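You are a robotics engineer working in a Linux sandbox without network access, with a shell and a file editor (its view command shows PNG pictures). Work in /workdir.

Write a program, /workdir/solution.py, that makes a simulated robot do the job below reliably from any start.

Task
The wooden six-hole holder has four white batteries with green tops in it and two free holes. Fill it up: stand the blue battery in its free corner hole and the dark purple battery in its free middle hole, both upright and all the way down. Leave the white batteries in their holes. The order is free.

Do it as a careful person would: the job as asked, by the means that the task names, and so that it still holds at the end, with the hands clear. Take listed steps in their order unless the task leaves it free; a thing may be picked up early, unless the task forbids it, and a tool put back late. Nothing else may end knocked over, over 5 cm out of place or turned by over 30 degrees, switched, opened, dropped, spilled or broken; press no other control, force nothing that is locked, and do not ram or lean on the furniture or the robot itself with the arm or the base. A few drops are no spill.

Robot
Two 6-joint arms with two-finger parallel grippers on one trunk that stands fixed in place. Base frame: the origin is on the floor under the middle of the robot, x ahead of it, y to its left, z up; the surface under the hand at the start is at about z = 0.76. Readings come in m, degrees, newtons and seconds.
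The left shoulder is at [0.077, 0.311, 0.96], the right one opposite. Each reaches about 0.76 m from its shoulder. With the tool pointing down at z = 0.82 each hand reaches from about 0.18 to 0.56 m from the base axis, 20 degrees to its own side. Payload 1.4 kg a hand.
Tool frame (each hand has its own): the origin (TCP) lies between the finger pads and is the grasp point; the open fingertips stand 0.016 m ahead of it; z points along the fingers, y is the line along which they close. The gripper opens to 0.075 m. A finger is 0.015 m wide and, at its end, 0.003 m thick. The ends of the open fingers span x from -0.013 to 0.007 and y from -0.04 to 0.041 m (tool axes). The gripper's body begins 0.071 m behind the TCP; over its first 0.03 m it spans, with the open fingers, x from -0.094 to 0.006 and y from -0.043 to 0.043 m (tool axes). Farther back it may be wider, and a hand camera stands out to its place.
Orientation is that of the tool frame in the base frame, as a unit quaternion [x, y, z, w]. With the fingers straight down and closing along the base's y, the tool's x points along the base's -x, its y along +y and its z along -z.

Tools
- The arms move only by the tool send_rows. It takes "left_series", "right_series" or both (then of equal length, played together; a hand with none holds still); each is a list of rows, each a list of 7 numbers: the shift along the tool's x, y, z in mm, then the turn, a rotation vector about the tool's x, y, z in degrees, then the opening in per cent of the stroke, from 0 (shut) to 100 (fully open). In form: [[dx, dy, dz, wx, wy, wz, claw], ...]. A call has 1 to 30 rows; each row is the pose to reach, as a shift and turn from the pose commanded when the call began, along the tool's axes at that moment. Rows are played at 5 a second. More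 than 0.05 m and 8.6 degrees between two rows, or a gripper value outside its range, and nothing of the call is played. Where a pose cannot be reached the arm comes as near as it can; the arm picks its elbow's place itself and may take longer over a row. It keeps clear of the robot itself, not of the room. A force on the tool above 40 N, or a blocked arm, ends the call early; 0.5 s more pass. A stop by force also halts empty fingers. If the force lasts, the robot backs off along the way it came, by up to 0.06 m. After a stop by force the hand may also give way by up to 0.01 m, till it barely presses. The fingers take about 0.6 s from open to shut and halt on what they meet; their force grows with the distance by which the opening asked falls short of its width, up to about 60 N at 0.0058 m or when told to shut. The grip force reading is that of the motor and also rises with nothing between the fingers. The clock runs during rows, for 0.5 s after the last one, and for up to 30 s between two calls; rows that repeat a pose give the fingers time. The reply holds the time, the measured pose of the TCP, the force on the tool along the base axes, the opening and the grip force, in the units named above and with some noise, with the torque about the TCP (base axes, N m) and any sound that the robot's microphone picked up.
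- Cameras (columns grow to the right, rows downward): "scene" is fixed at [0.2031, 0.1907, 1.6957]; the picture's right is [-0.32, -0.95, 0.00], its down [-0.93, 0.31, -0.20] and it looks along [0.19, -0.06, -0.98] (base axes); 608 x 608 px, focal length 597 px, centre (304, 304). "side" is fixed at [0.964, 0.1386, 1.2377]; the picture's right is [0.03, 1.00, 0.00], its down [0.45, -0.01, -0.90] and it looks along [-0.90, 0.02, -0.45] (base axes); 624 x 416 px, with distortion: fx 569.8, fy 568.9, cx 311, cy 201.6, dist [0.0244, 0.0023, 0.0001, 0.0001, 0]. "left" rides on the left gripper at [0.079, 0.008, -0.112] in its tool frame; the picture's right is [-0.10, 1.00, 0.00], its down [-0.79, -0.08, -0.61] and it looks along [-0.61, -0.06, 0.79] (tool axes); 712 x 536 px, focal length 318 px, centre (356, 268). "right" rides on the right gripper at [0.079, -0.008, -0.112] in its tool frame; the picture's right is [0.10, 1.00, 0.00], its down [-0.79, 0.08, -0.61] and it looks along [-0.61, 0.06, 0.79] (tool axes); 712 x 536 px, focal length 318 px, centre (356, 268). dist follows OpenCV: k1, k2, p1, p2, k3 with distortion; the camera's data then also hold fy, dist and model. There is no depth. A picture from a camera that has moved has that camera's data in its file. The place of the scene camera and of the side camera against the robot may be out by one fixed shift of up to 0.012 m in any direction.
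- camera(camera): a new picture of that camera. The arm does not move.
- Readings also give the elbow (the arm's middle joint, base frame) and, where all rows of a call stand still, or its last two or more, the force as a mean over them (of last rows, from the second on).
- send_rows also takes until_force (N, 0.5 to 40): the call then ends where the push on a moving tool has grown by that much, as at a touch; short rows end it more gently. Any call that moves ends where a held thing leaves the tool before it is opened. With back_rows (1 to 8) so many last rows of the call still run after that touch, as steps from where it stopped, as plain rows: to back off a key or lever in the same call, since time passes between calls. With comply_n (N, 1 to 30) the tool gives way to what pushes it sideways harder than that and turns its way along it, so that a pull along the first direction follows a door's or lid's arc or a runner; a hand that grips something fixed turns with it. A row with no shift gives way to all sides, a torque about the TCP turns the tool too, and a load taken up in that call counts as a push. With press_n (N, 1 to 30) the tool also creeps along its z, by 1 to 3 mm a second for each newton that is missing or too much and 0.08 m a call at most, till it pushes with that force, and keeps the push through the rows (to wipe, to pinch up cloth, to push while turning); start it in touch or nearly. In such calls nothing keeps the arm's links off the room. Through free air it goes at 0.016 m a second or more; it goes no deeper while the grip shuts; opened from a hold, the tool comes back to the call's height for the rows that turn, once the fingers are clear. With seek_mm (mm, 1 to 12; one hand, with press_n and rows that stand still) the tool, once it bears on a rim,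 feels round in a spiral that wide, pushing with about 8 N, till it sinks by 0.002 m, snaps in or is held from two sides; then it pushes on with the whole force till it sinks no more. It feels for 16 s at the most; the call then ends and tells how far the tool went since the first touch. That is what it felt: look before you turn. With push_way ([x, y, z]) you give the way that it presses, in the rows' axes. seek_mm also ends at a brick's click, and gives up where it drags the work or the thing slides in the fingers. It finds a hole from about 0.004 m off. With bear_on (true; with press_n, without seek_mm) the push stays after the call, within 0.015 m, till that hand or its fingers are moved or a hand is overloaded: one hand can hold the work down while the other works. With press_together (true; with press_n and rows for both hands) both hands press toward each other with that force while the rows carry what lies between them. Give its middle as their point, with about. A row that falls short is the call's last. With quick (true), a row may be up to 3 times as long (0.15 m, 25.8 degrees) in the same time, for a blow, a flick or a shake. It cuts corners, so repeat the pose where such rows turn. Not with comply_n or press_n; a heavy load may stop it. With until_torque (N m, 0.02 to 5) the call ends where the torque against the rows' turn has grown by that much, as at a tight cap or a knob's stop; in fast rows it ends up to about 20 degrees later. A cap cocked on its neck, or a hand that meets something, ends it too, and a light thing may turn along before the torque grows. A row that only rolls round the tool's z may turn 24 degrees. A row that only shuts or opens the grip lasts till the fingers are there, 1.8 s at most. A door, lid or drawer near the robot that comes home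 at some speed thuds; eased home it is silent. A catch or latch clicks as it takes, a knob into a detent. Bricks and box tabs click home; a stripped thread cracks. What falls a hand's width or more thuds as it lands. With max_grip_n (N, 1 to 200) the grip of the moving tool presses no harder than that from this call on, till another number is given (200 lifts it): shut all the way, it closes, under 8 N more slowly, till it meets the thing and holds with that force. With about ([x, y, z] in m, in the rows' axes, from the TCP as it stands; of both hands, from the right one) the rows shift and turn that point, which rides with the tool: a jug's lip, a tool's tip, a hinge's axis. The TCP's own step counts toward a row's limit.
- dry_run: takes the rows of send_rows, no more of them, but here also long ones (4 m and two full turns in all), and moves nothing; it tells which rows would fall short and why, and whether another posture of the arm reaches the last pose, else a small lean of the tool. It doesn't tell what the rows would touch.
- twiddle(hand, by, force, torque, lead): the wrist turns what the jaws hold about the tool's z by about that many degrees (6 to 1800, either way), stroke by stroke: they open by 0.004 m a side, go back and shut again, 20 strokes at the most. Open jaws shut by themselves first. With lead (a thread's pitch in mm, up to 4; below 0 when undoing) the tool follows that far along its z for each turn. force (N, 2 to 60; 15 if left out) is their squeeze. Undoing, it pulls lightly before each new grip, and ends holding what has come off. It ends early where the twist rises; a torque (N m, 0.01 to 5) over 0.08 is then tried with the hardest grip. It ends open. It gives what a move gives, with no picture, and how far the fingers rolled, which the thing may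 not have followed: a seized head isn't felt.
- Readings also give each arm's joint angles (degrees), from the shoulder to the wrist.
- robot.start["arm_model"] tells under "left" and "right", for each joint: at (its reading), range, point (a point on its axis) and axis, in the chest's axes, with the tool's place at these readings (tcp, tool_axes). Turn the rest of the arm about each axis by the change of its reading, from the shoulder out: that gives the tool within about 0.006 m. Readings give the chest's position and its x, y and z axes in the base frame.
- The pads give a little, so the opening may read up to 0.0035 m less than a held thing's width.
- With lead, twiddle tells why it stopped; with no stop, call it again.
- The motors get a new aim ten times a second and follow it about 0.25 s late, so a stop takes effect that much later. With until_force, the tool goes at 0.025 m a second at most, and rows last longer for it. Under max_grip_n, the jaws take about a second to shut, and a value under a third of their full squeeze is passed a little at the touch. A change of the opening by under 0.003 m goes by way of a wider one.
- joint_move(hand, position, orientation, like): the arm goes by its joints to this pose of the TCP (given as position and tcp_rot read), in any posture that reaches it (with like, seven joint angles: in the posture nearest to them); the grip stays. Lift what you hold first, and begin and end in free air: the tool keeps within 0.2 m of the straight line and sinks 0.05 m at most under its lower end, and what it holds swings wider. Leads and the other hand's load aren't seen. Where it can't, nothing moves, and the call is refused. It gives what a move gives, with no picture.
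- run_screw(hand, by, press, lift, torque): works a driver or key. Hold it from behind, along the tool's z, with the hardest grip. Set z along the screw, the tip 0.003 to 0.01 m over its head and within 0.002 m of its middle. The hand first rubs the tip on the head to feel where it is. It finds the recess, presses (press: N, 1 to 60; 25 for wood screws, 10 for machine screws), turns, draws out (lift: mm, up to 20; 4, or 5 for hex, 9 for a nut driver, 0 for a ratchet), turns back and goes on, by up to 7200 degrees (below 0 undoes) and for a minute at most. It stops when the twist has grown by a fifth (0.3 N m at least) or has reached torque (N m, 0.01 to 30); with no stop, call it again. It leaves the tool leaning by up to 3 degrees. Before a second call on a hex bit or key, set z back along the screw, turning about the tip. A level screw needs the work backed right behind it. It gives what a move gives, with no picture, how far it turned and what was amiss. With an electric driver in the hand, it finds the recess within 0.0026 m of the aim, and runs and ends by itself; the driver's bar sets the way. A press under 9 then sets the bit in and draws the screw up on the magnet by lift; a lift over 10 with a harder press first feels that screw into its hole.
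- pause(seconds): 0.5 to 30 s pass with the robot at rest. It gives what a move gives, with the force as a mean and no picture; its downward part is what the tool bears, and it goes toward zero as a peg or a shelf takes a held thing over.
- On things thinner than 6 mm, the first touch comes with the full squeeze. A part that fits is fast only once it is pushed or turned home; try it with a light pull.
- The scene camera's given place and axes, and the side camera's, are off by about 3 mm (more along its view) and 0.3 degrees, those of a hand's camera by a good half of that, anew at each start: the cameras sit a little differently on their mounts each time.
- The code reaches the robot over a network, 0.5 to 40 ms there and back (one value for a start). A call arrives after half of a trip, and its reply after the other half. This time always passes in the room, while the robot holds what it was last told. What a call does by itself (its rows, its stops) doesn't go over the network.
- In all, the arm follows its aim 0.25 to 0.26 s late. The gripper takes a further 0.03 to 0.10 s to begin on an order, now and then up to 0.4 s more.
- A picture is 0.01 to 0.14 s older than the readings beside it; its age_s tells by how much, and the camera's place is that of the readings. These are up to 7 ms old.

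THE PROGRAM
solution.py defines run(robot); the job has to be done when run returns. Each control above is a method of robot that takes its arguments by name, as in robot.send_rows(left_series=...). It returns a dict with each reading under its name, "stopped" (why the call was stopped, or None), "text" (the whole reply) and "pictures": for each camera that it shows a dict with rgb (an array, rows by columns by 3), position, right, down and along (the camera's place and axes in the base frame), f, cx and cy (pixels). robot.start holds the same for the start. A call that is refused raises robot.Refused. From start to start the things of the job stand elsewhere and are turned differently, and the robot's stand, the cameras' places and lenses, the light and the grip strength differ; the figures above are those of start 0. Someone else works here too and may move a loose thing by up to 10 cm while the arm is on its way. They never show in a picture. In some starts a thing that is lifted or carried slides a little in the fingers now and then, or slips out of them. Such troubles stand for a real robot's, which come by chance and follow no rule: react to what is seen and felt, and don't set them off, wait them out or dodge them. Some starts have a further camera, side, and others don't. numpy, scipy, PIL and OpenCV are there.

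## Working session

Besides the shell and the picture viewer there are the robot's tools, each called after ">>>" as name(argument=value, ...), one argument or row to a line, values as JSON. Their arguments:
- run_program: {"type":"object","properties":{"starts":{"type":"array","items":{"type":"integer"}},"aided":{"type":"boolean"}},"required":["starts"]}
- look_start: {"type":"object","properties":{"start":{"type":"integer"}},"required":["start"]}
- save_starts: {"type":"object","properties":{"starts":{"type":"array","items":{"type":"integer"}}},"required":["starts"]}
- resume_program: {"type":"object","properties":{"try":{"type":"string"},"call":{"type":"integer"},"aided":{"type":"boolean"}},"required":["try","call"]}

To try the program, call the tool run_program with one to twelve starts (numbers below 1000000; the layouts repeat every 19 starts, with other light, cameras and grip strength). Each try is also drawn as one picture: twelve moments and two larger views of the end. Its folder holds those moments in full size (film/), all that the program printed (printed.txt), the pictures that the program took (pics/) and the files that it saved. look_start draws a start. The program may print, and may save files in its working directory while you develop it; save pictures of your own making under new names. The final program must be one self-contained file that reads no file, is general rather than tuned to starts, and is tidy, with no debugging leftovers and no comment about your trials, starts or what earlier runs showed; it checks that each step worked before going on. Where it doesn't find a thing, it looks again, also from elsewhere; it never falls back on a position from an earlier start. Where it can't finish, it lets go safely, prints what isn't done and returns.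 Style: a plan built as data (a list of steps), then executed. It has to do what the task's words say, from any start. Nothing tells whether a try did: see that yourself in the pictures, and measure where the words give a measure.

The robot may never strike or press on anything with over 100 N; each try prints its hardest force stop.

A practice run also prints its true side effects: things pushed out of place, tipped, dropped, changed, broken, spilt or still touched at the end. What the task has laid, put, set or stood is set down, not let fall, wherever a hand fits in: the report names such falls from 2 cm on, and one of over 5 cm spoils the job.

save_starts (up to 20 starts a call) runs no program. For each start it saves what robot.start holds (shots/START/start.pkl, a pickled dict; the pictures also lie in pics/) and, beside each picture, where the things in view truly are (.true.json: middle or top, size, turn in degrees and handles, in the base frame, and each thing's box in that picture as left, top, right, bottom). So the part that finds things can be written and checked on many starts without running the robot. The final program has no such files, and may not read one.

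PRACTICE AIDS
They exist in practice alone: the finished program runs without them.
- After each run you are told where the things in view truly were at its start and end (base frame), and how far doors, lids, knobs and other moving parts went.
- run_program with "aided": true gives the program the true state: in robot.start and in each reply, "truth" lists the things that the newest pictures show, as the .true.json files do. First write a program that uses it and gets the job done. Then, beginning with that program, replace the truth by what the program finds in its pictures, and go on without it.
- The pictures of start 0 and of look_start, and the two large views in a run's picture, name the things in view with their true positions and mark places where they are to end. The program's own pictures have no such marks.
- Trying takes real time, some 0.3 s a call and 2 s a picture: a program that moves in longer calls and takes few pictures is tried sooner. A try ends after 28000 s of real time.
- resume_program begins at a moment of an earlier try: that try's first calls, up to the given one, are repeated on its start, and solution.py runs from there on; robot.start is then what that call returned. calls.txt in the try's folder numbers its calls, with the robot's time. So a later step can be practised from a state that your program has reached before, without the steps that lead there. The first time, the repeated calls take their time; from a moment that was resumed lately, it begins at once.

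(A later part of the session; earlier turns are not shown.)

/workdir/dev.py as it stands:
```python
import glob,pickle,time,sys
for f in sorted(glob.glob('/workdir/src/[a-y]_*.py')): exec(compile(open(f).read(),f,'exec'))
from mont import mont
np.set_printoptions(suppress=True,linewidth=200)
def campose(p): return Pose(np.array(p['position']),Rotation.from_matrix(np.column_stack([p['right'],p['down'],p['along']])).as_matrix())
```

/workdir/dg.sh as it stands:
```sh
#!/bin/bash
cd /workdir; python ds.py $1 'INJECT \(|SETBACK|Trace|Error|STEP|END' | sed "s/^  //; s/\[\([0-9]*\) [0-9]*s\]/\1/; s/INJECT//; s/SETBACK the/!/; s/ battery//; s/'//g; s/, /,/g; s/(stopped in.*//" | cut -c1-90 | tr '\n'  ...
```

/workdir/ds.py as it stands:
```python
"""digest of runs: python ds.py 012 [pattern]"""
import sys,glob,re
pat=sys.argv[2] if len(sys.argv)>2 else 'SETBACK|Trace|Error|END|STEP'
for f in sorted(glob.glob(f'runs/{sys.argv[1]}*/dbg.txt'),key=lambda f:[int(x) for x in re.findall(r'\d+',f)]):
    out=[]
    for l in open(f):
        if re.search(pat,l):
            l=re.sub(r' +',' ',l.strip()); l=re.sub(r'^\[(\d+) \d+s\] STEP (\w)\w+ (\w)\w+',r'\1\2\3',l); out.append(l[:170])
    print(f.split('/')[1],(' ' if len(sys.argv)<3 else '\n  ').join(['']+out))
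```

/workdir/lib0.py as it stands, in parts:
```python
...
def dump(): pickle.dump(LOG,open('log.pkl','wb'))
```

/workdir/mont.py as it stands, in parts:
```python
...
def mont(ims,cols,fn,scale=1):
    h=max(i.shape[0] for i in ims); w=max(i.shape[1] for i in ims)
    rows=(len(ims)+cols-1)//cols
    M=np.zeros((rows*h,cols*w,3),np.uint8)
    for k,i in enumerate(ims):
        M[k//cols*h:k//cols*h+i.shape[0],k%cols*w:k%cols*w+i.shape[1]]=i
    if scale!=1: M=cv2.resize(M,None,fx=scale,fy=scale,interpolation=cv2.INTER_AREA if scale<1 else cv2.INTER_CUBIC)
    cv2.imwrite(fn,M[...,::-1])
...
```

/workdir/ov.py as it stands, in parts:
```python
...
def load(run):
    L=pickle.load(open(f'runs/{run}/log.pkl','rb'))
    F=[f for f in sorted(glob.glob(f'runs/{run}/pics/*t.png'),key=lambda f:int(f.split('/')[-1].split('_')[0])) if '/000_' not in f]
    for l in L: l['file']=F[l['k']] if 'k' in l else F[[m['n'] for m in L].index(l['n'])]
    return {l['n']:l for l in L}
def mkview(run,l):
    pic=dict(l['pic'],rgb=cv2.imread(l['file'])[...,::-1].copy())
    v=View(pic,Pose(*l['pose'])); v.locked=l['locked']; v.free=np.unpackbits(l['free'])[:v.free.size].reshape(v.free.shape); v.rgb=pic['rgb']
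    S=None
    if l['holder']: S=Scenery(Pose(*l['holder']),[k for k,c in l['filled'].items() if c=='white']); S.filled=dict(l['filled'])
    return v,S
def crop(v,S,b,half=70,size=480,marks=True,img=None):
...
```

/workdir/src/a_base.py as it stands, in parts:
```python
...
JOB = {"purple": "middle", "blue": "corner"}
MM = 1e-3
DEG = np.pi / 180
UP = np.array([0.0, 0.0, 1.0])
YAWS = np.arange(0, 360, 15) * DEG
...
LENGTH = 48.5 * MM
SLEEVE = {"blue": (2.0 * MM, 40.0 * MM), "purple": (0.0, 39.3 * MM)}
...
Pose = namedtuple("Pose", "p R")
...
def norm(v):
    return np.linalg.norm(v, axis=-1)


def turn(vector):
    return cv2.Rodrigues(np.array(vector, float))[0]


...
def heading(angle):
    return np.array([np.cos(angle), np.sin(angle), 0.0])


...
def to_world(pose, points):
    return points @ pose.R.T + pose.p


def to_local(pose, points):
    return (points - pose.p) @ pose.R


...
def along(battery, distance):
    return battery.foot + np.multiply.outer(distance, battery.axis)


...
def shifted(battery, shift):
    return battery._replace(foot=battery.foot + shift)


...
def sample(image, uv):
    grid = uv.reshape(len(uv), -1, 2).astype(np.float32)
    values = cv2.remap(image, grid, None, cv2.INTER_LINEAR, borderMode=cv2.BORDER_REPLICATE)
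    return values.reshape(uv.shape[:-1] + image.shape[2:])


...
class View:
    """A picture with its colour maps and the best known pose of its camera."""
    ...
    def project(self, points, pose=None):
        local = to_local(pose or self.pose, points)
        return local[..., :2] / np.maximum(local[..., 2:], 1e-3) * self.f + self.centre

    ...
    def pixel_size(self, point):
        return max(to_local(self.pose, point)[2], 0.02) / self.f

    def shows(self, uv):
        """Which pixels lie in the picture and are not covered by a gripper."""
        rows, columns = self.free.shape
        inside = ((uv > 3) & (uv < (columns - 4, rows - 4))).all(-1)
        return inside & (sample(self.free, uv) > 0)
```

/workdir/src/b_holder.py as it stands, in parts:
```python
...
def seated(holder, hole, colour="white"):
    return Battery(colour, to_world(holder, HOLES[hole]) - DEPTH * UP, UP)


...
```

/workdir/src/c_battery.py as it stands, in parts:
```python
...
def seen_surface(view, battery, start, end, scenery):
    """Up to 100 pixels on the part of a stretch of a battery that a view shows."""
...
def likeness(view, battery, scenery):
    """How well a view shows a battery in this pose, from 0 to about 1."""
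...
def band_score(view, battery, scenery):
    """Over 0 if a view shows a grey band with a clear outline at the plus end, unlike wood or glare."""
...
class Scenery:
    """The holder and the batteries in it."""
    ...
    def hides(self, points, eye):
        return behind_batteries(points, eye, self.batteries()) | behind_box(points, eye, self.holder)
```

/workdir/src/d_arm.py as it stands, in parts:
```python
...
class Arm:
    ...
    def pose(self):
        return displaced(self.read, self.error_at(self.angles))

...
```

>>> run_program(
  starts=[25,24,103,104,105,106],
  aided=true,
)

```text
start 25: the program ran to its end; ended at 348 s after 208 calls; force stops 0; side effects: none; picture: runs/020_start25/film.png
truly, at the start (base frame, m): zinc carbon battery middle [0.41, 0.075, 0.767], turned -180.0 degrees; wooden battery holder front left hole top [0.338, -0.085, 0.763], turned 90.0 degrees; alkaline battery middle [0.32, -0.144, 0.785], turned -24.0 degrees; wooden battery holder front middle hole top [0.338, -0.055, 0.763], turned 90.0 degrees; square wooden frame middle [0.326, 0.123, 0.761], turned 90.0 degrees; rechargeable battery middle [0.308, -0.025, 0.788], turned 90.0 degrees; rechargeable battery middle [0.338, -0.025, 0.788], turned 90.0 degrees; paper label middle [0.483, -0.226, 0.76], turned 90.0 degrees; first label left end middle [0.483, -0.248, 0.76], turned to -0.0 degrees (shut -150.0, open 150.0); first label right end middle [0.483, -0.204, 0.76], turned to -0.0 degrees (shut -150.0, open 150.0); rechargeable battery middle [0.308, -0.055, 0.788], turned 90.0 degrees; rechargeable battery middle [0.308, -0.085, 0.788], turned 90.0 degrees; wooden battery holder middle [0.323, -0.055, 0.775], turned 90.0 degrees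; second label left end middle [0.526, -0.132, 0.76], turned to -0.0 degrees (shut -150.0, open 150.0); tester button middle [0.539, -0.345, 0.781], slid to -0.0 (shut 0.0, open 0.002); paper label middle [0.526, -0.11, 0.76], turned 90.0 degrees
truly, at the end (base frame, m): zinc carbon battery middle [0.338, -0.084, 0.788], turned -177.0 degrees; wooden battery holder front left hole top [0.338, -0.084, 0.763], turned 90.0 degrees; alkaline battery middle [0.338, -0.054, 0.788], turned -49.0 degrees; wooden battery holder front middle hole top [0.338, -0.054, 0.763], turned 90.0 degrees; rechargeable battery middle [0.308, -0.084, 0.788], turned 90.0 degrees; square wooden frame middle [0.326, 0.123, 0.761], turned 90.0 degrees; rechargeable battery middle [0.308, -0.054, 0.788], turned 90.0 degrees; wooden battery holder middle [0.323, -0.054, 0.775], turned 90.0 degrees; rechargeable battery middle [0.308, -0.024, 0.788], turned 90.0 degrees; rechargeable battery middle [0.338, -0.024, 0.788], turned 90.0 degrees; first label right end middle [0.483, -0.204, 0.76], turned to -0.0 degrees (shut -150.0, open 150.0); paper label middle [0.483, -0.226, 0.76], turned 90.0 degrees; first label left end middle [0.483, -0.248, 0.76], turned to -0.0 degrees (shut -150.0, open 150.0); fourth label right end middle [0.523, 0.151, 0.76], turned to -0.0 degrees (shut -150.0, open 150.0); paper label middle [0.523, 0.128, 0.76], turned 90.0 degrees; fourth label left end middle [0.523, 0.106, 0.76], turned to -0.0 degrees (shut -150.0, open 150.0)
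truly, parts that move: first label left end turns from -150 (shut) to 150 (open) degrees: -0 at the start, -0 to -0 on the way, -0 at the end; first label right end turns from -150 (shut) to 150 (open) degrees: -0 at the start, -0 to -0 on the way, -0 at the end; second label left end turns from -150 (shut) to 150 (open) degrees: -0 at the start, -0 to -0 on the way, -0 at the end; tester button slides from 0 (shut) to 2 (open) mm: -0 at the start, -0 to -0 on the way, -0 at the end; fourth label left end turns from -150 (shut) to 150 (open) degrees: -0 at the start, -0 to -0 on the way, -0 at the end; fourth label right end turns from -150 (shut) to 150 (open) degrees: -0 at the start, -0 to -0 on the way, -0 at the end; third label right end turns from -150 (shut) to 150 (open) degrees: -0 at the start, -0 to -0 on the way, -0 at the end; motor rig first spring contact slides from 0 (shut) to 4 (open) mm: -0 at the start, -0 to -0 on the way, -0 at the end
Setback: the purple battery is not in the fingers.
Setback: the blue battery is not in the fingers.
Setback: the blue battery has slid in the fingers.
Done: the purple battery is down in the middle hole.
Done: the blue battery is down in the corner hole.

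start 24: the program ran to its end; ended at 377 s after 212 calls; force stops 0; side effects: none; picture: runs/020_start24/film.png
truly, at the start (base frame, m): zinc carbon battery middle [0.41, 0.125, 0.767], turned -180.0 degrees; wooden battery holder front left hole top [0.338, -0.035, 0.763], turned 90.0 degrees; alkaline battery middle [0.403, -0.076, 0.785], turned -16.0 degrees; wooden battery holder front middle hole top [0.338, -0.005, 0.763], turned 90.0 degrees; rechargeable battery middle [0.308, -0.035, 0.788], turned 90.0 degrees; rechargeable battery middle [0.308, -0.005, 0.788], turned 90.0 degrees; wooden battery holder middle [0.323, -0.005, 0.775], turned 90.0 degrees; rechargeable battery middle [0.308, 0.025, 0.788], turned 90.0 degrees; square wooden frame middle [0.326, 0.173, 0.761], turned 90.0 degrees; rechargeable battery middle [0.338, 0.025, 0.788], turned 90.0 degrees; first label right end middle [0.483, -0.154, 0.76], turned to -0.0 degrees (shut -150.0, open 150.0); paper label middle [0.483, -0.176, 0.76], turned 90.0 degrees; first label left end middle [0.483, -0.198, 0.76], turned to -0.0 degrees (shut -150.0, open 150.0); second label left end middle [0.526, -0.082, 0.76], turned to -0.0 degrees (shut -150.0, open 150.0); paper label middle [0.526, -0.06, 0.76], turned 90.0 degrees; second label right end middle [0.526, -0.038, 0.76], turned to -0.0 degrees (shut -150.0, open 150.0)
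truly, at the end (base frame, m): zinc carbon battery middle [0.337, -0.034, 0.788], turned -121.0 degrees; wooden battery holder front left hole top [0.337, -0.034, 0.763], turned 90.0 degrees; alkaline battery middle [0.337, -0.005, 0.788], turned -179.0 degrees; wooden battery holder front middle hole top [0.337, -0.004, 0.763], turned 90.0 degrees; rechargeable battery middle [0.307, -0.034, 0.788], turned 90.0 degrees; square wooden frame middle [0.326, 0.173, 0.761], turned 90.0 degrees; rechargeable battery middle [0.308, 0.026, 0.788], turned 90.0 degrees; rechargeable battery middle [0.307, -0.004, 0.788], turned 90.0 degrees; rechargeable battery middle [0.338, 0.026, 0.788], turned 90.0 degrees; wooden battery holder middle [0.322, -0.004, 0.775], turned 90.0 degrees; first label right end middle [0.483, -0.154, 0.76], turned to -0.0 degrees (shut -150.0, open 150.0); paper label middle [0.483, -0.176, 0.76], turned 90.0 degrees; first label left end middle [0.483, -0.198, 0.76], turned to -0.0 degrees (shut -150.0, open 150.0); fourth label left end middle [0.523, 0.156, 0.76], turned to -0.0 degrees (shut -150.0, open 150.0); paper label middle [0.523, 0.178, 0.76], turned 90.0 degrees; fourth label right end middle [0.523, 0.201, 0.76], turned to -0.0 degrees (shut -150.0, open 150.0)
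truly, parts that move: first label right end turns from -150 (shut) to 150 (open) degrees: -0 at the start, -0 to -0 on the way, -0 at the end; first label left end turns from -150 (shut) to 150 (open) degrees: -0 at the start, -0 to -0 on the way, -0 at the end; second label left end turns from -150 (shut) to 150 (open) degrees: -0 at the start, -0 to -0 on the way, -0 at the end; second label right end turns from -150 (shut) to 150 (open) degrees: -0 at the start, -0 to -0 on the way, -0 at the end; fourth label left end turns from -150 (shut) to 150 (open) degrees: -0 at the start, -0 to -0 on the way, -0 at the end; fourth label right end turns from -150 (shut) to 150 (open) degrees: -0 at the start, -0 to -0 on the way, -0 at the end; motor rig first spring contact slides from 0 (shut) to 4 (open) mm: -0 at the start, -0 to -0 on the way, -0 at the end; third label right end turns from -150 (shut) to 150 (open) degrees: -0 at the start, -0 to -0 on the way, -0 at the end
Setback: the purple battery is not in the fingers.
Setback: the blue battery is not in the fingers.
Setback: the blue battery is not in the fingers.
Done: the purple battery is down in the middle hole.
Done: the blue battery is down in the corner hole.

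start 103: the program ran to its end; ended at 427 s after 255 calls; force stops 0; side effects: none; picture: runs/020_start103/film.png
truly, at the start (base frame, m): zinc carbon battery middle [0.41, 0.125, 0.767], turned -180.0 degrees; wooden battery holder front left hole top [0.338, -0.035, 0.763], turned 90.0 degrees; alkaline battery middle [0.378, 0.082, 0.785], turned -163.0 degrees; wooden battery holder front middle hole top [0.338, -0.005, 0.763], turned 90.0 degrees; rechargeable battery middle [0.308, -0.035, 0.788], turned 90.0 degrees; square wooden frame middle [0.326, 0.173, 0.761], turned 90.0 degrees; rechargeable battery middle [0.308, -0.005, 0.788], turned 90.0 degrees; rechargeable battery middle [0.308, 0.025, 0.788], turned 90.0 degrees; rechargeable battery middle [0.338, 0.025, 0.788], turned 90.0 degrees; wooden battery holder middle [0.323, -0.005, 0.775], turned 90.0 degrees; first label right end middle [0.483, -0.154, 0.76], turned to -0.0 degrees (shut -150.0, open 150.0); paper label middle [0.483, -0.176, 0.76], turned 90.0 degrees; first label left end middle [0.483, -0.198, 0.76], turned to -0.0 degrees (shut -150.0, open 150.0); second label left end middle [0.526, -0.082, 0.76], turned to -0.0 degrees (shut -150.0, open 150.0); fourth label left end middle [0.523, 0.156, 0.76], turned to -0.0 degrees (shut -150.0, open 150.0); paper label middle [0.523, 0.178, 0.76], turned 90.0 degrees
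truly, at the end (base frame, m): zinc carbon battery middle [0.335, -0.035, 0.788], turned 116.0 degrees; wooden battery holder front left hole top [0.336, -0.035, 0.763], turned 90.0 degrees; alkaline battery middle [0.336, -0.005, 0.788], turned 1.0 degrees; wooden battery holder front middle hole top [0.336, -0.005, 0.763], turned 90.0 degrees; rechargeable battery middle [0.306, -0.034, 0.788], turned 90.0 degrees; square wooden frame middle [0.326, 0.173, 0.761], turned 90.0 degrees; rechargeable battery middle [0.306, -0.004, 0.788], turned 90.0 degrees; rechargeable battery middle [0.306, 0.026, 0.788], turned 90.0 degrees; wooden battery holder middle [0.321, -0.005, 0.775], turned 90.0 degrees; rechargeable battery middle [0.336, 0.025, 0.788], turned 90.0 degrees; first label right end middle [0.483, -0.154, 0.76], turned to -0.0 degrees (shut -150.0, open 150.0); paper label middle [0.483, -0.176, 0.76], turned 90.0 degrees; first label left end middle [0.483, -0.198, 0.76], turned to -0.0 degrees (shut -150.0, open 150.0); second label left end middle [0.526, -0.082, 0.76], turned to -0.0 degrees (shut -150.0, open 150.0); paper label middle [0.526, -0.06, 0.76], turned 90.0 degrees; paper label middle [0.523, 0.178, 0.76], turned 90.0 degrees
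truly, parts that move: first label right end turns from -150 (shut) to 150 (open) degrees: -0 at the start, -0 to -0 on the way, -0 at the end; first label left end turns from -150 (shut) to 150 (open) degrees: -0 at the start, -0 to -0 on the way, -0 at the end; second label left end turns from -150 (shut) to 150 (open) degrees: -0 at the start, -0 to -0 on the way, -0 at the end; fourth label left end turns from -150 (shut) to 150 (open) degrees: -0 at the start, -0 to -0 on the way, -0 at the end; fourth label right end turns from -150 (shut) to 150 (open) degrees: -0 at the start, -0 to -0 on the way, -0 at the end; motor rig first spring contact slides from 0 (shut) to 4 (open) mm: -0 at the start, -0 to -0 on the way, -0 at the end; motor rig second spring contact slides from 0 (shut) to 4 (open) mm: -0 at the start, -0 to -0 on the way, -0 at the end; third label right end turns from -150 (shut) to 150 (open) degrees: -0 at the start, -0 to -0 on the way, -0 at the end
Setback: the purple battery is not in the fingers.
Setback: the blue battery is not in the fingers.
Done: the purple battery is down in the middle hole.
Done: the blue battery is down in the corner hole.

start 104: the program ran to its end; ended at 55 s after 26 calls; force stops 0; side effects: none; picture: runs/020_start104/film.png
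truly, at the start (base frame, m): zinc carbon battery middle [0.46, 0.075, 0.767], turned -180.0 degrees; wooden battery holder front left hole top [0.388, -0.085, 0.763], turned 90.0 degrees; alkaline battery middle [0.473, -0.107, 0.785], turned -45.0 degrees; wooden battery holder front middle hole top [0.388, -0.055, 0.763], turned 90.0 degrees; propeller middle [0.392, 0.44, 0.826], turned to -0.0 degrees (shut 0.0, open 360.0); rechargeable battery middle [0.358, -0.085, 0.788], turned 90.0 degrees; motor rig second spring contact middle [0.394, 0.372, 0.775], slid to -0.0 (shut 0.0, open 0.004); motor test rig middle [0.41, 0.4, 0.801], turned 90.0 degrees; rechargeable battery middle [0.358, -0.055, 0.788], turned 90.0 degrees; motor switch middle [0.445, 0.433, 0.795], turned to -0.0 degrees (shut 0.0, open 34.0); wooden battery holder middle [0.373, -0.055, 0.775], turned 90.0 degrees; wooden panel middle [0.28, 0.59, 0.763], turned 93.0 degrees; rechargeable battery middle [0.358, -0.025, 0.788], turned 90.0 degrees; rechargeable battery middle [0.388, -0.025, 0.788], turned 90.0 degrees; motor rig first spring contact middle [0.446, 0.342, 0.775], slid to -0.0 (shut 0.0, open 0.004); first label right end middle [0.533, -0.204, 0.76], turned to -0.0 degrees (shut -150.0, open 150.0)
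truly, at the end (base frame, m): zinc carbon battery middle [0.46, 0.075, 0.767], turned -180.0 degrees; wooden battery holder front left hole top [0.388, -0.085, 0.763], turned 90.0 degrees; alkaline battery middle [0.371, -0.064, 0.797], turned -65.0 degrees; wooden battery holder front middle hole top [0.388, -0.055, 0.763], turned 90.0 degrees; rechargeable battery middle [0.358, -0.085, 0.788], turned 90.0 degrees; rechargeable battery middle [0.358, -0.054, 0.788], turned 90.0 degrees; rechargeable battery middle [0.358, -0.025, 0.788], turned 90.0 degrees; square wooden frame middle [0.376, 0.123, 0.761], turned 90.0 degrees; wooden battery holder middle [0.373, -0.055, 0.775], turned 90.0 degrees; rechargeable battery middle [0.388, -0.025, 0.788], turned 90.0 degrees; motor rig second spring contact middle [0.394, 0.372, 0.775], slid to -0.0 (shut 0.0, open 0.004); propeller middle [0.392, 0.44, 0.826], turned to -0.0 degrees (shut 0.0, open 360.0); motor test rig middle [0.41, 0.4, 0.801], turned 90.0 degrees; first label right end middle [0.533, -0.204, 0.76], turned to -0.0 degrees (shut -150.0, open 150.0); paper label middle [0.533, -0.226, 0.76], turned 90.0 degrees; first label left end middle [0.533, -0.248, 0.76], turned to -0.0 degrees (shut -150.0, open 150.0)
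truly, parts that move: propeller turns from 0 (shut) to 360 (open) degrees: -0 at the start, -0 to -0 on the way, -0 at the end; motor rig second spring contact slides from 0 (shut) to 4 (open) mm: -0 at the start, -0 to -0 on the way, -0 at the end; motor switch turns from 0 (shut) to 34 (open) degrees: -0 at the start, -0 to -0 on the way, -0 at the end; motor rig first spring contact slides from 0 (shut) to 4 (open) mm: -0 at the start, -0 to -0 on the way, -0 at the end; first label right end turns from -150 (shut) to 150 (open) degrees: -0 at the start, -0 to -0 on the way, -0 at the end; first label left end turns from -150 (shut) to 150 (open) degrees: -0 at the start, -0 to -0 on the way, -0 at the end; second label left end turns from -150 (shut) to 150 (open) degrees: -0 at the start, -0 to -0 on the way, -0 at the end; fourth label right end turns from -150 (shut) to 150 (open) degrees: -0 at the start, -0 to -0 on the way, -0 at the end
Setback: the purple battery is not in the fingers.
Done: the purple battery is down in the middle hole.
Done: the blue battery is down in the corner hole.

start 105: the program ran to its end; ended at 311 s after 168 calls; force stops 0; side effects: none; picture: runs/020_start105/film.png
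truly, at the start (base frame, m): zinc carbon battery middle [0.41, 0.125, 0.767], turned -180.0 degrees; wooden battery holder front left hole top [0.338, -0.035, 0.763], turned 90.0 degrees; alkaline battery middle [0.389, -0.036, 0.785], turned -136.0 degrees; wooden battery holder front middle hole top [0.338, -0.005, 0.763], turned 90.0 degrees; rechargeable battery middle [0.308, -0.035, 0.788], turned 90.0 degrees; square wooden frame middle [0.326, 0.173, 0.761], turned 90.0 degrees; rechargeable battery middle [0.308, -0.005, 0.788], turned 90.0 degrees; wooden battery holder middle [0.323, -0.005, 0.775], turned 90.0 degrees; rechargeable battery middle [0.308, 0.025, 0.788], turned 90.0 degrees; rechargeable battery middle [0.338, 0.025, 0.788], turned 90.0 degrees; first label right end middle [0.483, -0.154, 0.76], turned to -0.0 degrees (shut -150.0, open 150.0); paper label middle [0.523, 0.178, 0.76], turned 90.0 degrees; fourth label right end middle [0.523, 0.201, 0.76], turned to -0.0 degrees (shut -150.0, open 150.0); fourth label left end middle [0.523, 0.156, 0.76], turned to -0.0 degrees (shut -150.0, open 150.0); paper label middle [0.483, -0.176, 0.76], turned 90.0 degrees; torch head middle [0.56, 0.3, 0.821], turned 90.0 degrees
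truly, at the end (base frame, m): zinc carbon battery middle [0.335, -0.031, 0.788], turned -105.0 degrees; wooden battery holder front left hole top [0.336, -0.032, 0.763], turned 91.0 degrees; alkaline battery middle [0.336, -0.001, 0.788], turned -49.0 degrees; wooden battery holder front middle hole top [0.335, -0.002, 0.763], turned 91.0 degrees; rechargeable battery middle [0.306, -0.032, 0.788], turned 91.0 degrees; square wooden frame middle [0.326, 0.173, 0.761], turned 90.0 degrees; rechargeable battery middle [0.305, 0.029, 0.788], turned 91.0 degrees; rechargeable battery middle [0.305, -0.002, 0.788], turned 91.0 degrees; rechargeable battery middle [0.335, 0.029, 0.788], turned 90.0 degrees; wooden battery holder middle [0.32, -0.002, 0.775], turned 91.0 degrees; first label right end middle [0.483, -0.154, 0.76], turned to -0.0 degrees (shut -150.0, open 150.0); paper label middle [0.483, -0.176, 0.76], turned 90.0 degrees; first label left end middle [0.483, -0.198, 0.76], turned to -0.0 degrees (shut -150.0, open 150.0); motor rig first spring contact middle [0.396, 0.392, 0.775], slid to -0.0 (shut 0.0, open 0.004); fourth label left end middle [0.523, 0.156, 0.76], turned to -0.0 degrees (shut -150.0, open 150.0); paper label middle [0.523, 0.178, 0.76], turned 90.0 degrees
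truly, parts that move: first label right end turns from -150 (shut) to 150 (open) degrees: -0 at the start, -0 to -0 on the way, -0 at the end; fourth label right end turns from -150 (shut) to 150 (open) degrees: -0 at the start, -0 to -0 on the way, -0 at the end; fourth label left end turns from -150 (shut) to 150 (open) degrees: -0 at the start, -0 to -0 on the way, -0 at the end; first label left end turns from -150 (shut) to 150 (open) degrees: -0 at the start, -0 to -0 on the way, -0 at the end; second label left end turns from -150 (shut) to 150 (open) degrees: -0 at the start, -0 to -0 on the way, -0 at the end; second label right end turns from -150 (shut) to 150 (open) degrees: -0 at the start, -0 to -0 on the way, -0 at the end; motor rig first spring contact slides from 0 (shut) to 4 (open) mm: -0 at the start, -0 to -0 on the way, -0 at the end; third label left end turns from -150 (shut) to 150 (open) degrees: -0 at the start, -0 to -0 on the way, -0 at the end
Setback: the purple battery is not in the fingers.
Setback: the blue battery is not in the fingers.
Setback: the blue battery is not where it was.
Done: the purple battery is down in the middle hole.
Done: the blue battery is down in the corner hole.

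start 106: the program ran to its end; ended at 400 s after 227 calls; force stops 0; side effects: none; picture: runs/020_start106/film.png
truly, at the start (base frame, m): zinc carbon battery middle [0.41, 0.075, 0.767], turned -180.0 degrees; wooden battery holder front left hole top [0.338, -0.085, 0.763], turned 90.0 degrees; alkaline battery middle [0.452, 0.044, 0.785], turned -179.0 degrees; wooden battery holder front middle hole top [0.338, -0.055, 0.763], turned 90.0 degrees; rechargeable battery middle [0.308, -0.085, 0.788], turned 90.0 degrees; propeller middle [0.342, 0.44, 0.826], turned to -0.0 degrees (shut 0.0, open 360.0); rechargeable battery middle [0.308, -0.055, 0.788], turned 90.0 degrees; rechargeable battery middle [0.308, -0.025, 0.788], turned 90.0 degrees; wooden battery holder middle [0.323, -0.055, 0.775], turned 90.0 degrees; rechargeable battery middle [0.338, -0.025, 0.788], turned 90.0 degrees; motor switch middle [0.395, 0.434, 0.795], turned to -0.0 degrees (shut 0.0, open 34.0); motor test rig middle [0.36, 0.4, 0.801], turned 90.0 degrees; motor rig second spring contact middle [0.344, 0.372, 0.775], slid to -0.0 (shut 0.0, open 0.004); wooden panel middle [0.23, 0.59, 0.763], turned 93.0 degrees; first label right end middle [0.483, -0.203, 0.76], turned to -0.0 degrees (shut -150.0, open 150.0); motor rig first spring contact middle [0.396, 0.342, 0.775], slid to -0.0 (shut 0.0, open 0.004)
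truly, at the end (base frame, m): zinc carbon battery middle [0.337, -0.087, 0.788], turned -103.0 degrees; wooden battery holder front left hole top [0.337, -0.086, 0.763], turned 89.0 degrees; alkaline battery middle [0.337, -0.056, 0.788], turned 138.0 degrees; wooden battery holder front middle hole top [0.337, -0.056, 0.763], turned 89.0 degrees; rechargeable battery middle [0.307, -0.085, 0.788], turned 89.0 degrees; rechargeable battery middle [0.307, -0.055, 0.788], turned 89.0 degrees; square wooden frame middle [0.326, 0.123, 0.761], turned 90.0 degrees; rechargeable battery middle [0.308, -0.025, 0.788], turned 89.0 degrees; wooden battery holder middle [0.322, -0.056, 0.775], turned 89.0 degrees; rechargeable battery middle [0.338, -0.026, 0.788], turned 89.0 degrees; motor rig second spring contact middle [0.344, 0.372, 0.775], slid to -0.0 (shut 0.0, open 0.004); first label right end middle [0.483, -0.203, 0.76], turned to -0.0 degrees (shut -150.0, open 150.0); paper label middle [0.483, -0.226, 0.76], turned 90.0 degrees; first label left end middle [0.483, -0.248, 0.76], turned to -0.0 degrees (shut -150.0, open 150.0); propeller middle [0.342, 0.44, 0.826], turned to -0.0 degrees (shut 0.0, open 360.0); motor test rig middle [0.36, 0.4, 0.801], turned 90.0 degrees
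truly, parts that move: propeller turns from 0 (shut) to 360 (open) degrees: -0 at the start, -0 to -0 on the way, -0 at the end; motor switch turns from 0 (shut) to 34 (open) degrees: -0 at the start, -0 to -0 on the way, -0 at the end; motor rig second spring contact slides from 0 (shut) to 4 (open) mm: -0 at the start, -0 to -0 on the way, -0 at the end; first label right end turns from -150 (shut) to 150 (open) degrees: -0 at the start, -0 to -0 on the way, -0 at the end; motor rig first spring contact slides from 0 (shut) to 4 (open) mm: -0 at the start, -0 to -0 on the way, -0 at the end; first label left end turns from -150 (shut) to 150 (open) degrees: -0 at the start, -0 to -0 on the way, -0 at the end; second label right end turns from -150 (shut) to 150 (open) degrees: -0 at the start, -0 to -0 on the way, -0 at the end; second label left end turns from -150 (shut) to 150 (open) degrees: -0 at the start, -0 to -0 on the way, -0 at the end
Setback: the purple battery is not in the fingers.
Setback: the blue battery has not come to rest on the table.
Setback: there is no way to go on with the blue battery.
Setback: there is no way to go on with the blue battery.
Setback: there is no way to go on with the blue battery.
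Setback: the blue battery is not in the fingers.
Done: the purple battery is down in the middle hole.
Done: the blue battery is down in the corner hole.
```

```bash
cd /workdir && ./dg.sh 020; cat > t39.py <<'E'
from ov import *
run='020_start104'; L=load(run); ims=[]
for n in (25,26):
    v,S=mkview(run,L[n])
    for col,name in JOB.items():
        b=seated(S.holder,S.holes[name],col)
        print(n,col,v.locked,[round(float(likeness(v,shifted(b,l*MM*UP),S)),2) for l in (0,12)],len(seen_surface(v,b,*SLEEVE[col],S)),round(band_score(v,b,S),2))
        ims.append(crop(v,S,b,size=450,half=100))
mont(ims,2,'v/m.png')
E
python t39.py
```

```text
020_start24  4pp 17  (slide,purple,insert,1.7,12) 19ip 21  (drop,purple,insert,0.51) 22 ! purple is not in the fingers 27pp 41  (slide,purple,insert,-2.9,5) 43ip 67pb 80  (slide,blue,set_on_table,-1.4,3) 82sb 99pb 110  (slide,blue,insert,-0.4,9) 112ib 113  (drop,blue,insert,0.35) 114 ! blue is not in the fingers 123pb 134  (slide,blue,set_on_table,0.4,11) 136 ! blue is not in the fingers 142pb 158sb 174pb 186  (slide,blue,insert,4.1,-2) 188ib 212 END cpu 56.576569844
020_start25  4pp 15  (slide,purple,insert,-1.4,12) 17ip 18  (drop,purple,insert,0.68) 19 ! purple is not in the fingers 28pp 42sp 59pp 75  (slide,purple,insert,0.4,-6) 77ip 100pb 117  (slide,blue,set_on_table,4.1,9) 119sb 121  (drop,blue,set_on_table,0.56) 122 ! blue is not in the fingers 127pb 141  (slide,blue,set_on_table,4.1,8) 143sb 160pb 173  (slide,blue,insert,1.2,11) 175ib 180 ! blue has slid in the fingers 186ib 208 END cpu 46.512430773
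020_start103  8pp 20  (slide,purple,insert,3.5,9) 22ip 23  (drop,purple,insert,0.45) 24 ! purple is not in the fingers 29pp 45sp 65pp 77  (slide,purple,insert,-0.1,0) 79ip 101pb 117  (slide,blue,set_on_table,-2.6,-7) 119sb 137pb 148  (slide,blue,insert,0.6,-2) 150ib 151  (drop,blue,insert,0.57) 152 ! blue is not in the fingers 157pb 170  (slide,blue,set_on_table,-2.3,-11) 172lb 188pb 201sb 218pb 231  (slide,blue,insert,0.5,-9) 233ib 255 END cpu 61.27482809
020_start104  4pp 16  (slide,purple,insert,3.2,8) 18ip 20  (drop,purple,insert,0.68) 21 ! purple is not in the fingers 26 END cpu 12.337922286
020_start105  4pp 16  (slide,purple,insert,2.8,0) 18ip 20  (drop,purple,insert,0.74) 21 ! purple is not in the fingers 26pp 38  (slide,purple,insert,1.9,8) 40ip 61pb 75  (slide,blue,set_on_table,1.5,2) 77sb 78  (drop,blue,set_on_table,0.43) 79 ! blue is not in the fingers 85pb 90 ! blue is not where it was 95pb 111  (slide,blue,set_on_table,1.9,2) 113sb 130pb 144  (slide,blue,insert,-1.0,-12) 146ib 168 END cpu 47.95197787
020_start106  4pp 17  (slide,purple,insert,-1.7,-3) 19ip 21  (drop,purple,insert,0.74) 22 ! purple is not in the fingers 27pp 39  (slide,purple,insert,3.4,0) 41ip 64pb 76  (slide,blue,set_on_table,-1.5,-9) 78sb 99 ! blue has not come to rest on the table 105 !re is no way to go on with the blue 111 !re is no way to go on with the blue 117 !re is no way to go on with the blue 118 STEP put_aside 131pb 143  (slide,blue,insert,-1.0,5) 145ib 147  (drop,blue,insert,0.33) 148 ! blue is not in the fingers 157pb 170  (slide,blue,set_on_table,0.1,-2) 172sb 189pb 202  (slide,blue,insert,1.8,1) 204ib 227 END cpu 67.121625286 
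25 purple True [0.53, 0.11] 26 0.26
25 blue True [0.13, 0.06] 32 -1.34
26 purple True [0.35, 0.28] 30 0.27
26 blue True [0.0, 0.0] 40 -0.65
```

View /workdir/v/m.png

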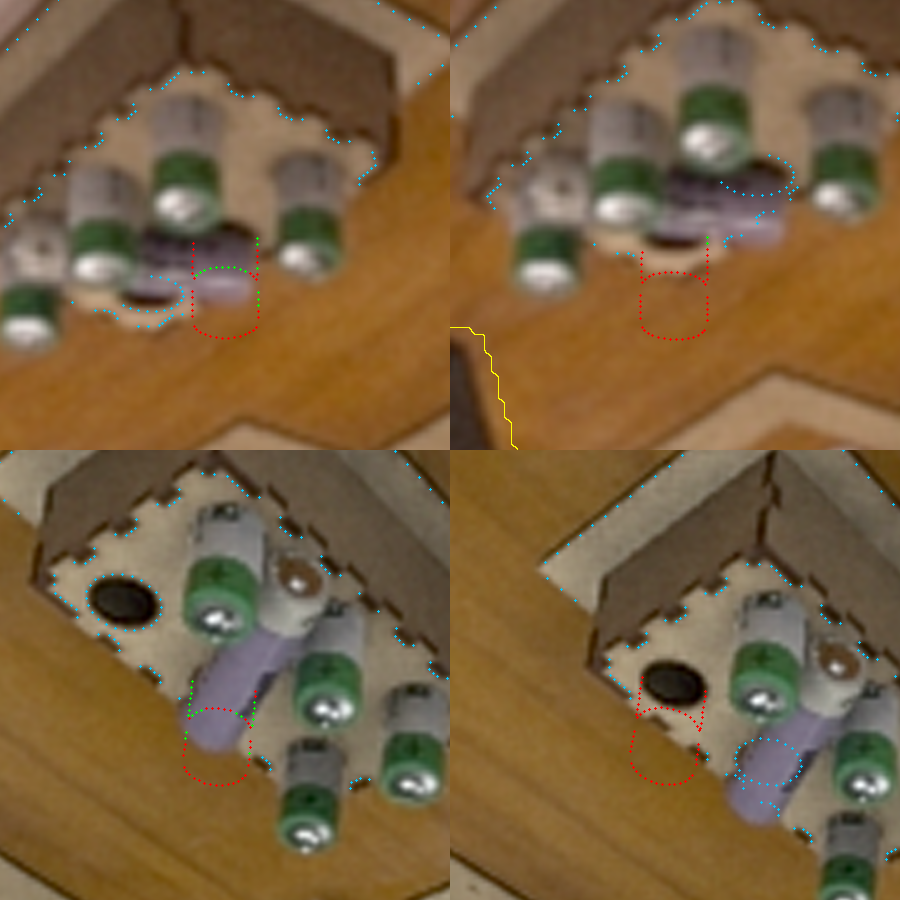

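```bash
cd /workdir && cat > t40.py <<'E'
from ov import *
out=[]
for f in sorted(glob.glob('runs/01[2-9]*/log.pkl')+glob.glob('runs/020*/log.pkl')):
    run=f.split('/')[1]
    try: L=load(run)
    except Exception: continue
    for n,l in L.items():
        if not l['locked'] or not l['holder'] or l['fit'] or l['pose'][0][2]<1.0: continue
        if any(t[0][0][2]<0.93 for t in l['tools']): continue
        v,S=mkview(run,l); T=l['truth']
        if not all(k in T for k in ('H','blue','purple')): continue
        H=Pose(np.array(T['H']['centre'])+15*MM*UP,turn((T['H']['yaw']-90)*DEG*UP))
        tr={}
        for col,name in JOB.items():
            t=to_world(S.holder,to_local(H,np.array(T[col]['centre'])))
            tr[col]=norm(t-along(seated(S.holder,S.holes[name],col),25*MM))
        c=np.rint(v.project(S.holder.p)).astype(int); h=int(80*MM/v.pixel_size(S.holder.p))+10
        x0,y0=max(0,c[0]-h),max(0,c[1]-h); sl=np.s_[y0:c[1]+h,x0:c[0]+h]
        d=dict(v.__dict__); d['pose']=tuple(v.pose)
        for k in ('linear','free','warmth','rgb'): d[k]=np.ascontiguousarray(d[k][sl])
        d['maps']={k:np.ascontiguousarray(m[sl]).astype(np.float32) for k,m in v.maps.items() if k in ('blue','purple','pale','wood')}; d['centre']=v.centre-(x0,y0)
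        out.append((run,n,tr,('blue',UP,UP),d,tuple(S.holder),{k:c for k,c in S.filled.items() if c=='white'}))
pickle.dump(out,open('/tmp/seat.pkl','wb')); print(len(out))
E
python t40.py; cat > t41.py <<'E'
from ov import *
def data():
    for run,n,tr,b,d,H,filled in pickle.load(open('/tmp/seat.pkl','rb')):
        v=View.__new__(View); v.__dict__.update(d); v.pose=Pose(*d['pose'])
        S=Scenery(Pose(*H),list(filled)); yield run,n,tr,v,S
def cap(v,b,S):
    P=along(b,LENGTH)+np.array([r*heading(a) for r in np.array([2,4,5.5])*MM for a in YAWS[::2]])
    uv=v.project(P); k=v.shows(uv)&~S.hides(P,v.pose.p)
    if k.sum()<12: return [np.nan]*3
    uv=uv[k]
    return sample(v.warmth,uv).mean(),(sample(v.maps['pale'],uv)*(1-sample(v.maps['blue'],uv))).mean(),sample(v.maps['blue'],uv).mean()
if __name__=='__main__':
    R={}
    for run,n,tr,v,S in data():
        for col,name in JOB.items():
            b=seated(S.holder,S.holes[name],col)
            row=[likeness(v,b,S),band_score(v,b,S),*cap(v,b,S)]
            R.setdefault((col,bool(tr[col]<3*MM)),[]).append(row)
            if tr[col]>3*MM and (row[0]>.02 or row[2]<.4): print(run,n,col,round(tr[col]/MM),np.round(row,2))
            if tr[col]<3*MM: S.filled[S.holes[name]]=col
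    for k,M in R.items(): print(k,len(M),np.isnan(M).sum(0)); print(np.round(np.nanpercentile(M,[0,3,10,50,90,97,100],axis=0).T,2))
E
python t41.py
```

```text
474
013_start8 4 purple 96 [0.   0.   0.36 1.   0.  ]
017_start15 91 blue 171 [ 0.   -0.28  0.23  1.    0.  ]
017_start15 211 blue 83 [ 0.   -0.42  0.29  1.    0.  ]
018_start20 203 blue 154 [ 0.   -0.32  0.25  1.    0.  ]
018_start20 213 blue 154 [ 0.   -0.32  0.26  1.    0.  ]
018_start20 223 blue 154 [ 0.   -0.33  0.26  1.    0.  ]
018_start20 233 blue 154 [ 0.   -0.31  0.26  1.    0.  ]
018_start20 247 blue 154 [ 0.   -0.31  0.25  1.    0.  ]
018_start20 261 blue 154 [ 0.   -0.32  0.26  1.    0.  ]
018_start20 275 blue 154 [ 0.   -0.31  0.26  1.    0.  ]
018_start20 294 blue 154 [ 0.   -0.32  0.26  1.    0.  ]
018_start20 312 blue 154 [ 0.   -0.32  0.26  1.    0.  ]
018_start20 330 blue 154 [ 0.   -0.33  0.26  1.    0.  ]
018_start20 352 blue 154 [ 0.   -0.32  0.26  1.    0.  ]
018_start20 374 blue 154 [ 0.   -0.32  0.26  1.    0.  ]
018_start23 59 blue 154 [ 0.   -0.37  0.32  1.    0.  ]
019_start20 90 blue 73 [ 0.   -0.35  0.26  1.    0.  ]
019_start25 265 purple 43 [ 0.   -0.21  0.37  0.55  0.27]
019_start26 62 blue 164 [ 0.   -0.46  0.34  1.    0.  ]
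019_start26 110 blue 88 [ 0.   -0.45  0.33  1.    0.  ]
020_start103 157 blue 66 [ 0.   -0.17  0.36  0.46  0.42]
020_start104 25 purple 21 [0.53 0.26 1.62 0.03 0.  ]
020_start104 25 blue 177 [ 0.13 -1.34  1.74  0.    0.  ]
020_start104 26 purple 21 [0.35 0.27 1.57 0.1  0.05]
020_start106 130 blue 123 [ 0.   -0.36  0.39  0.99  0.  ]
('purple', False) 169 [0 0 2 2 2]
[[ 0.    0.    0.    0.    0.    0.    0.53]
 [-0.95 -0.87 -0.77 -0.34  0.02  0.17  0.6 ]
 [ 0.36  0.5   0.59  1.26  1.94  2.13  2.41]
 [ 0.    0.    0.    0.27  0.97  1.    1.  ]
 [ 0.    0.    0.    0.    0.    0.27  0.92]]
('blue', False) 382 [0 0 8 8 8]
[[ 0.    0.    0.    0.    0.    0.    0.13]
 [-1.72 -1.55 -1.39 -0.6  -0.24 -0.09  0.21]
 [ 0.23  0.26  0.64  1.64  2.21  2.38  2.58]
 [ 0.    0.    0.    0.11  0.98  1.    1.  ]
 [ 0.    0.    0.    0.    0.    0.02  0.59]]
('purple', True) 305 [0 0 0 0 0]
[[0.   0.03 0.18 0.45 0.7  0.77 0.88]
 [0.16 0.32 0.56 0.8  0.89 0.94 0.99]
 [0.15 0.19 0.21 0.26 0.32 0.35 0.39]
 [0.94 0.99 1.   1.   1.   1.   1.  ]
 [0.   0.   0.   0.   0.   0.   0.  ]]
('blue', True) 92 [0 0 0 0 0]
[[0.   0.03 0.15 0.39 0.58 0.65 0.69]
 [0.34 0.55 0.87 1.05 1.15 1.19 1.22]
 [0.13 0.16 0.17 0.21 0.25 0.29 0.33]
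 [0.94 0.97 0.99 1.   1.   1.   1.  ]
 [0.   0.   0.   0.   0.   0.   0.01]]
```

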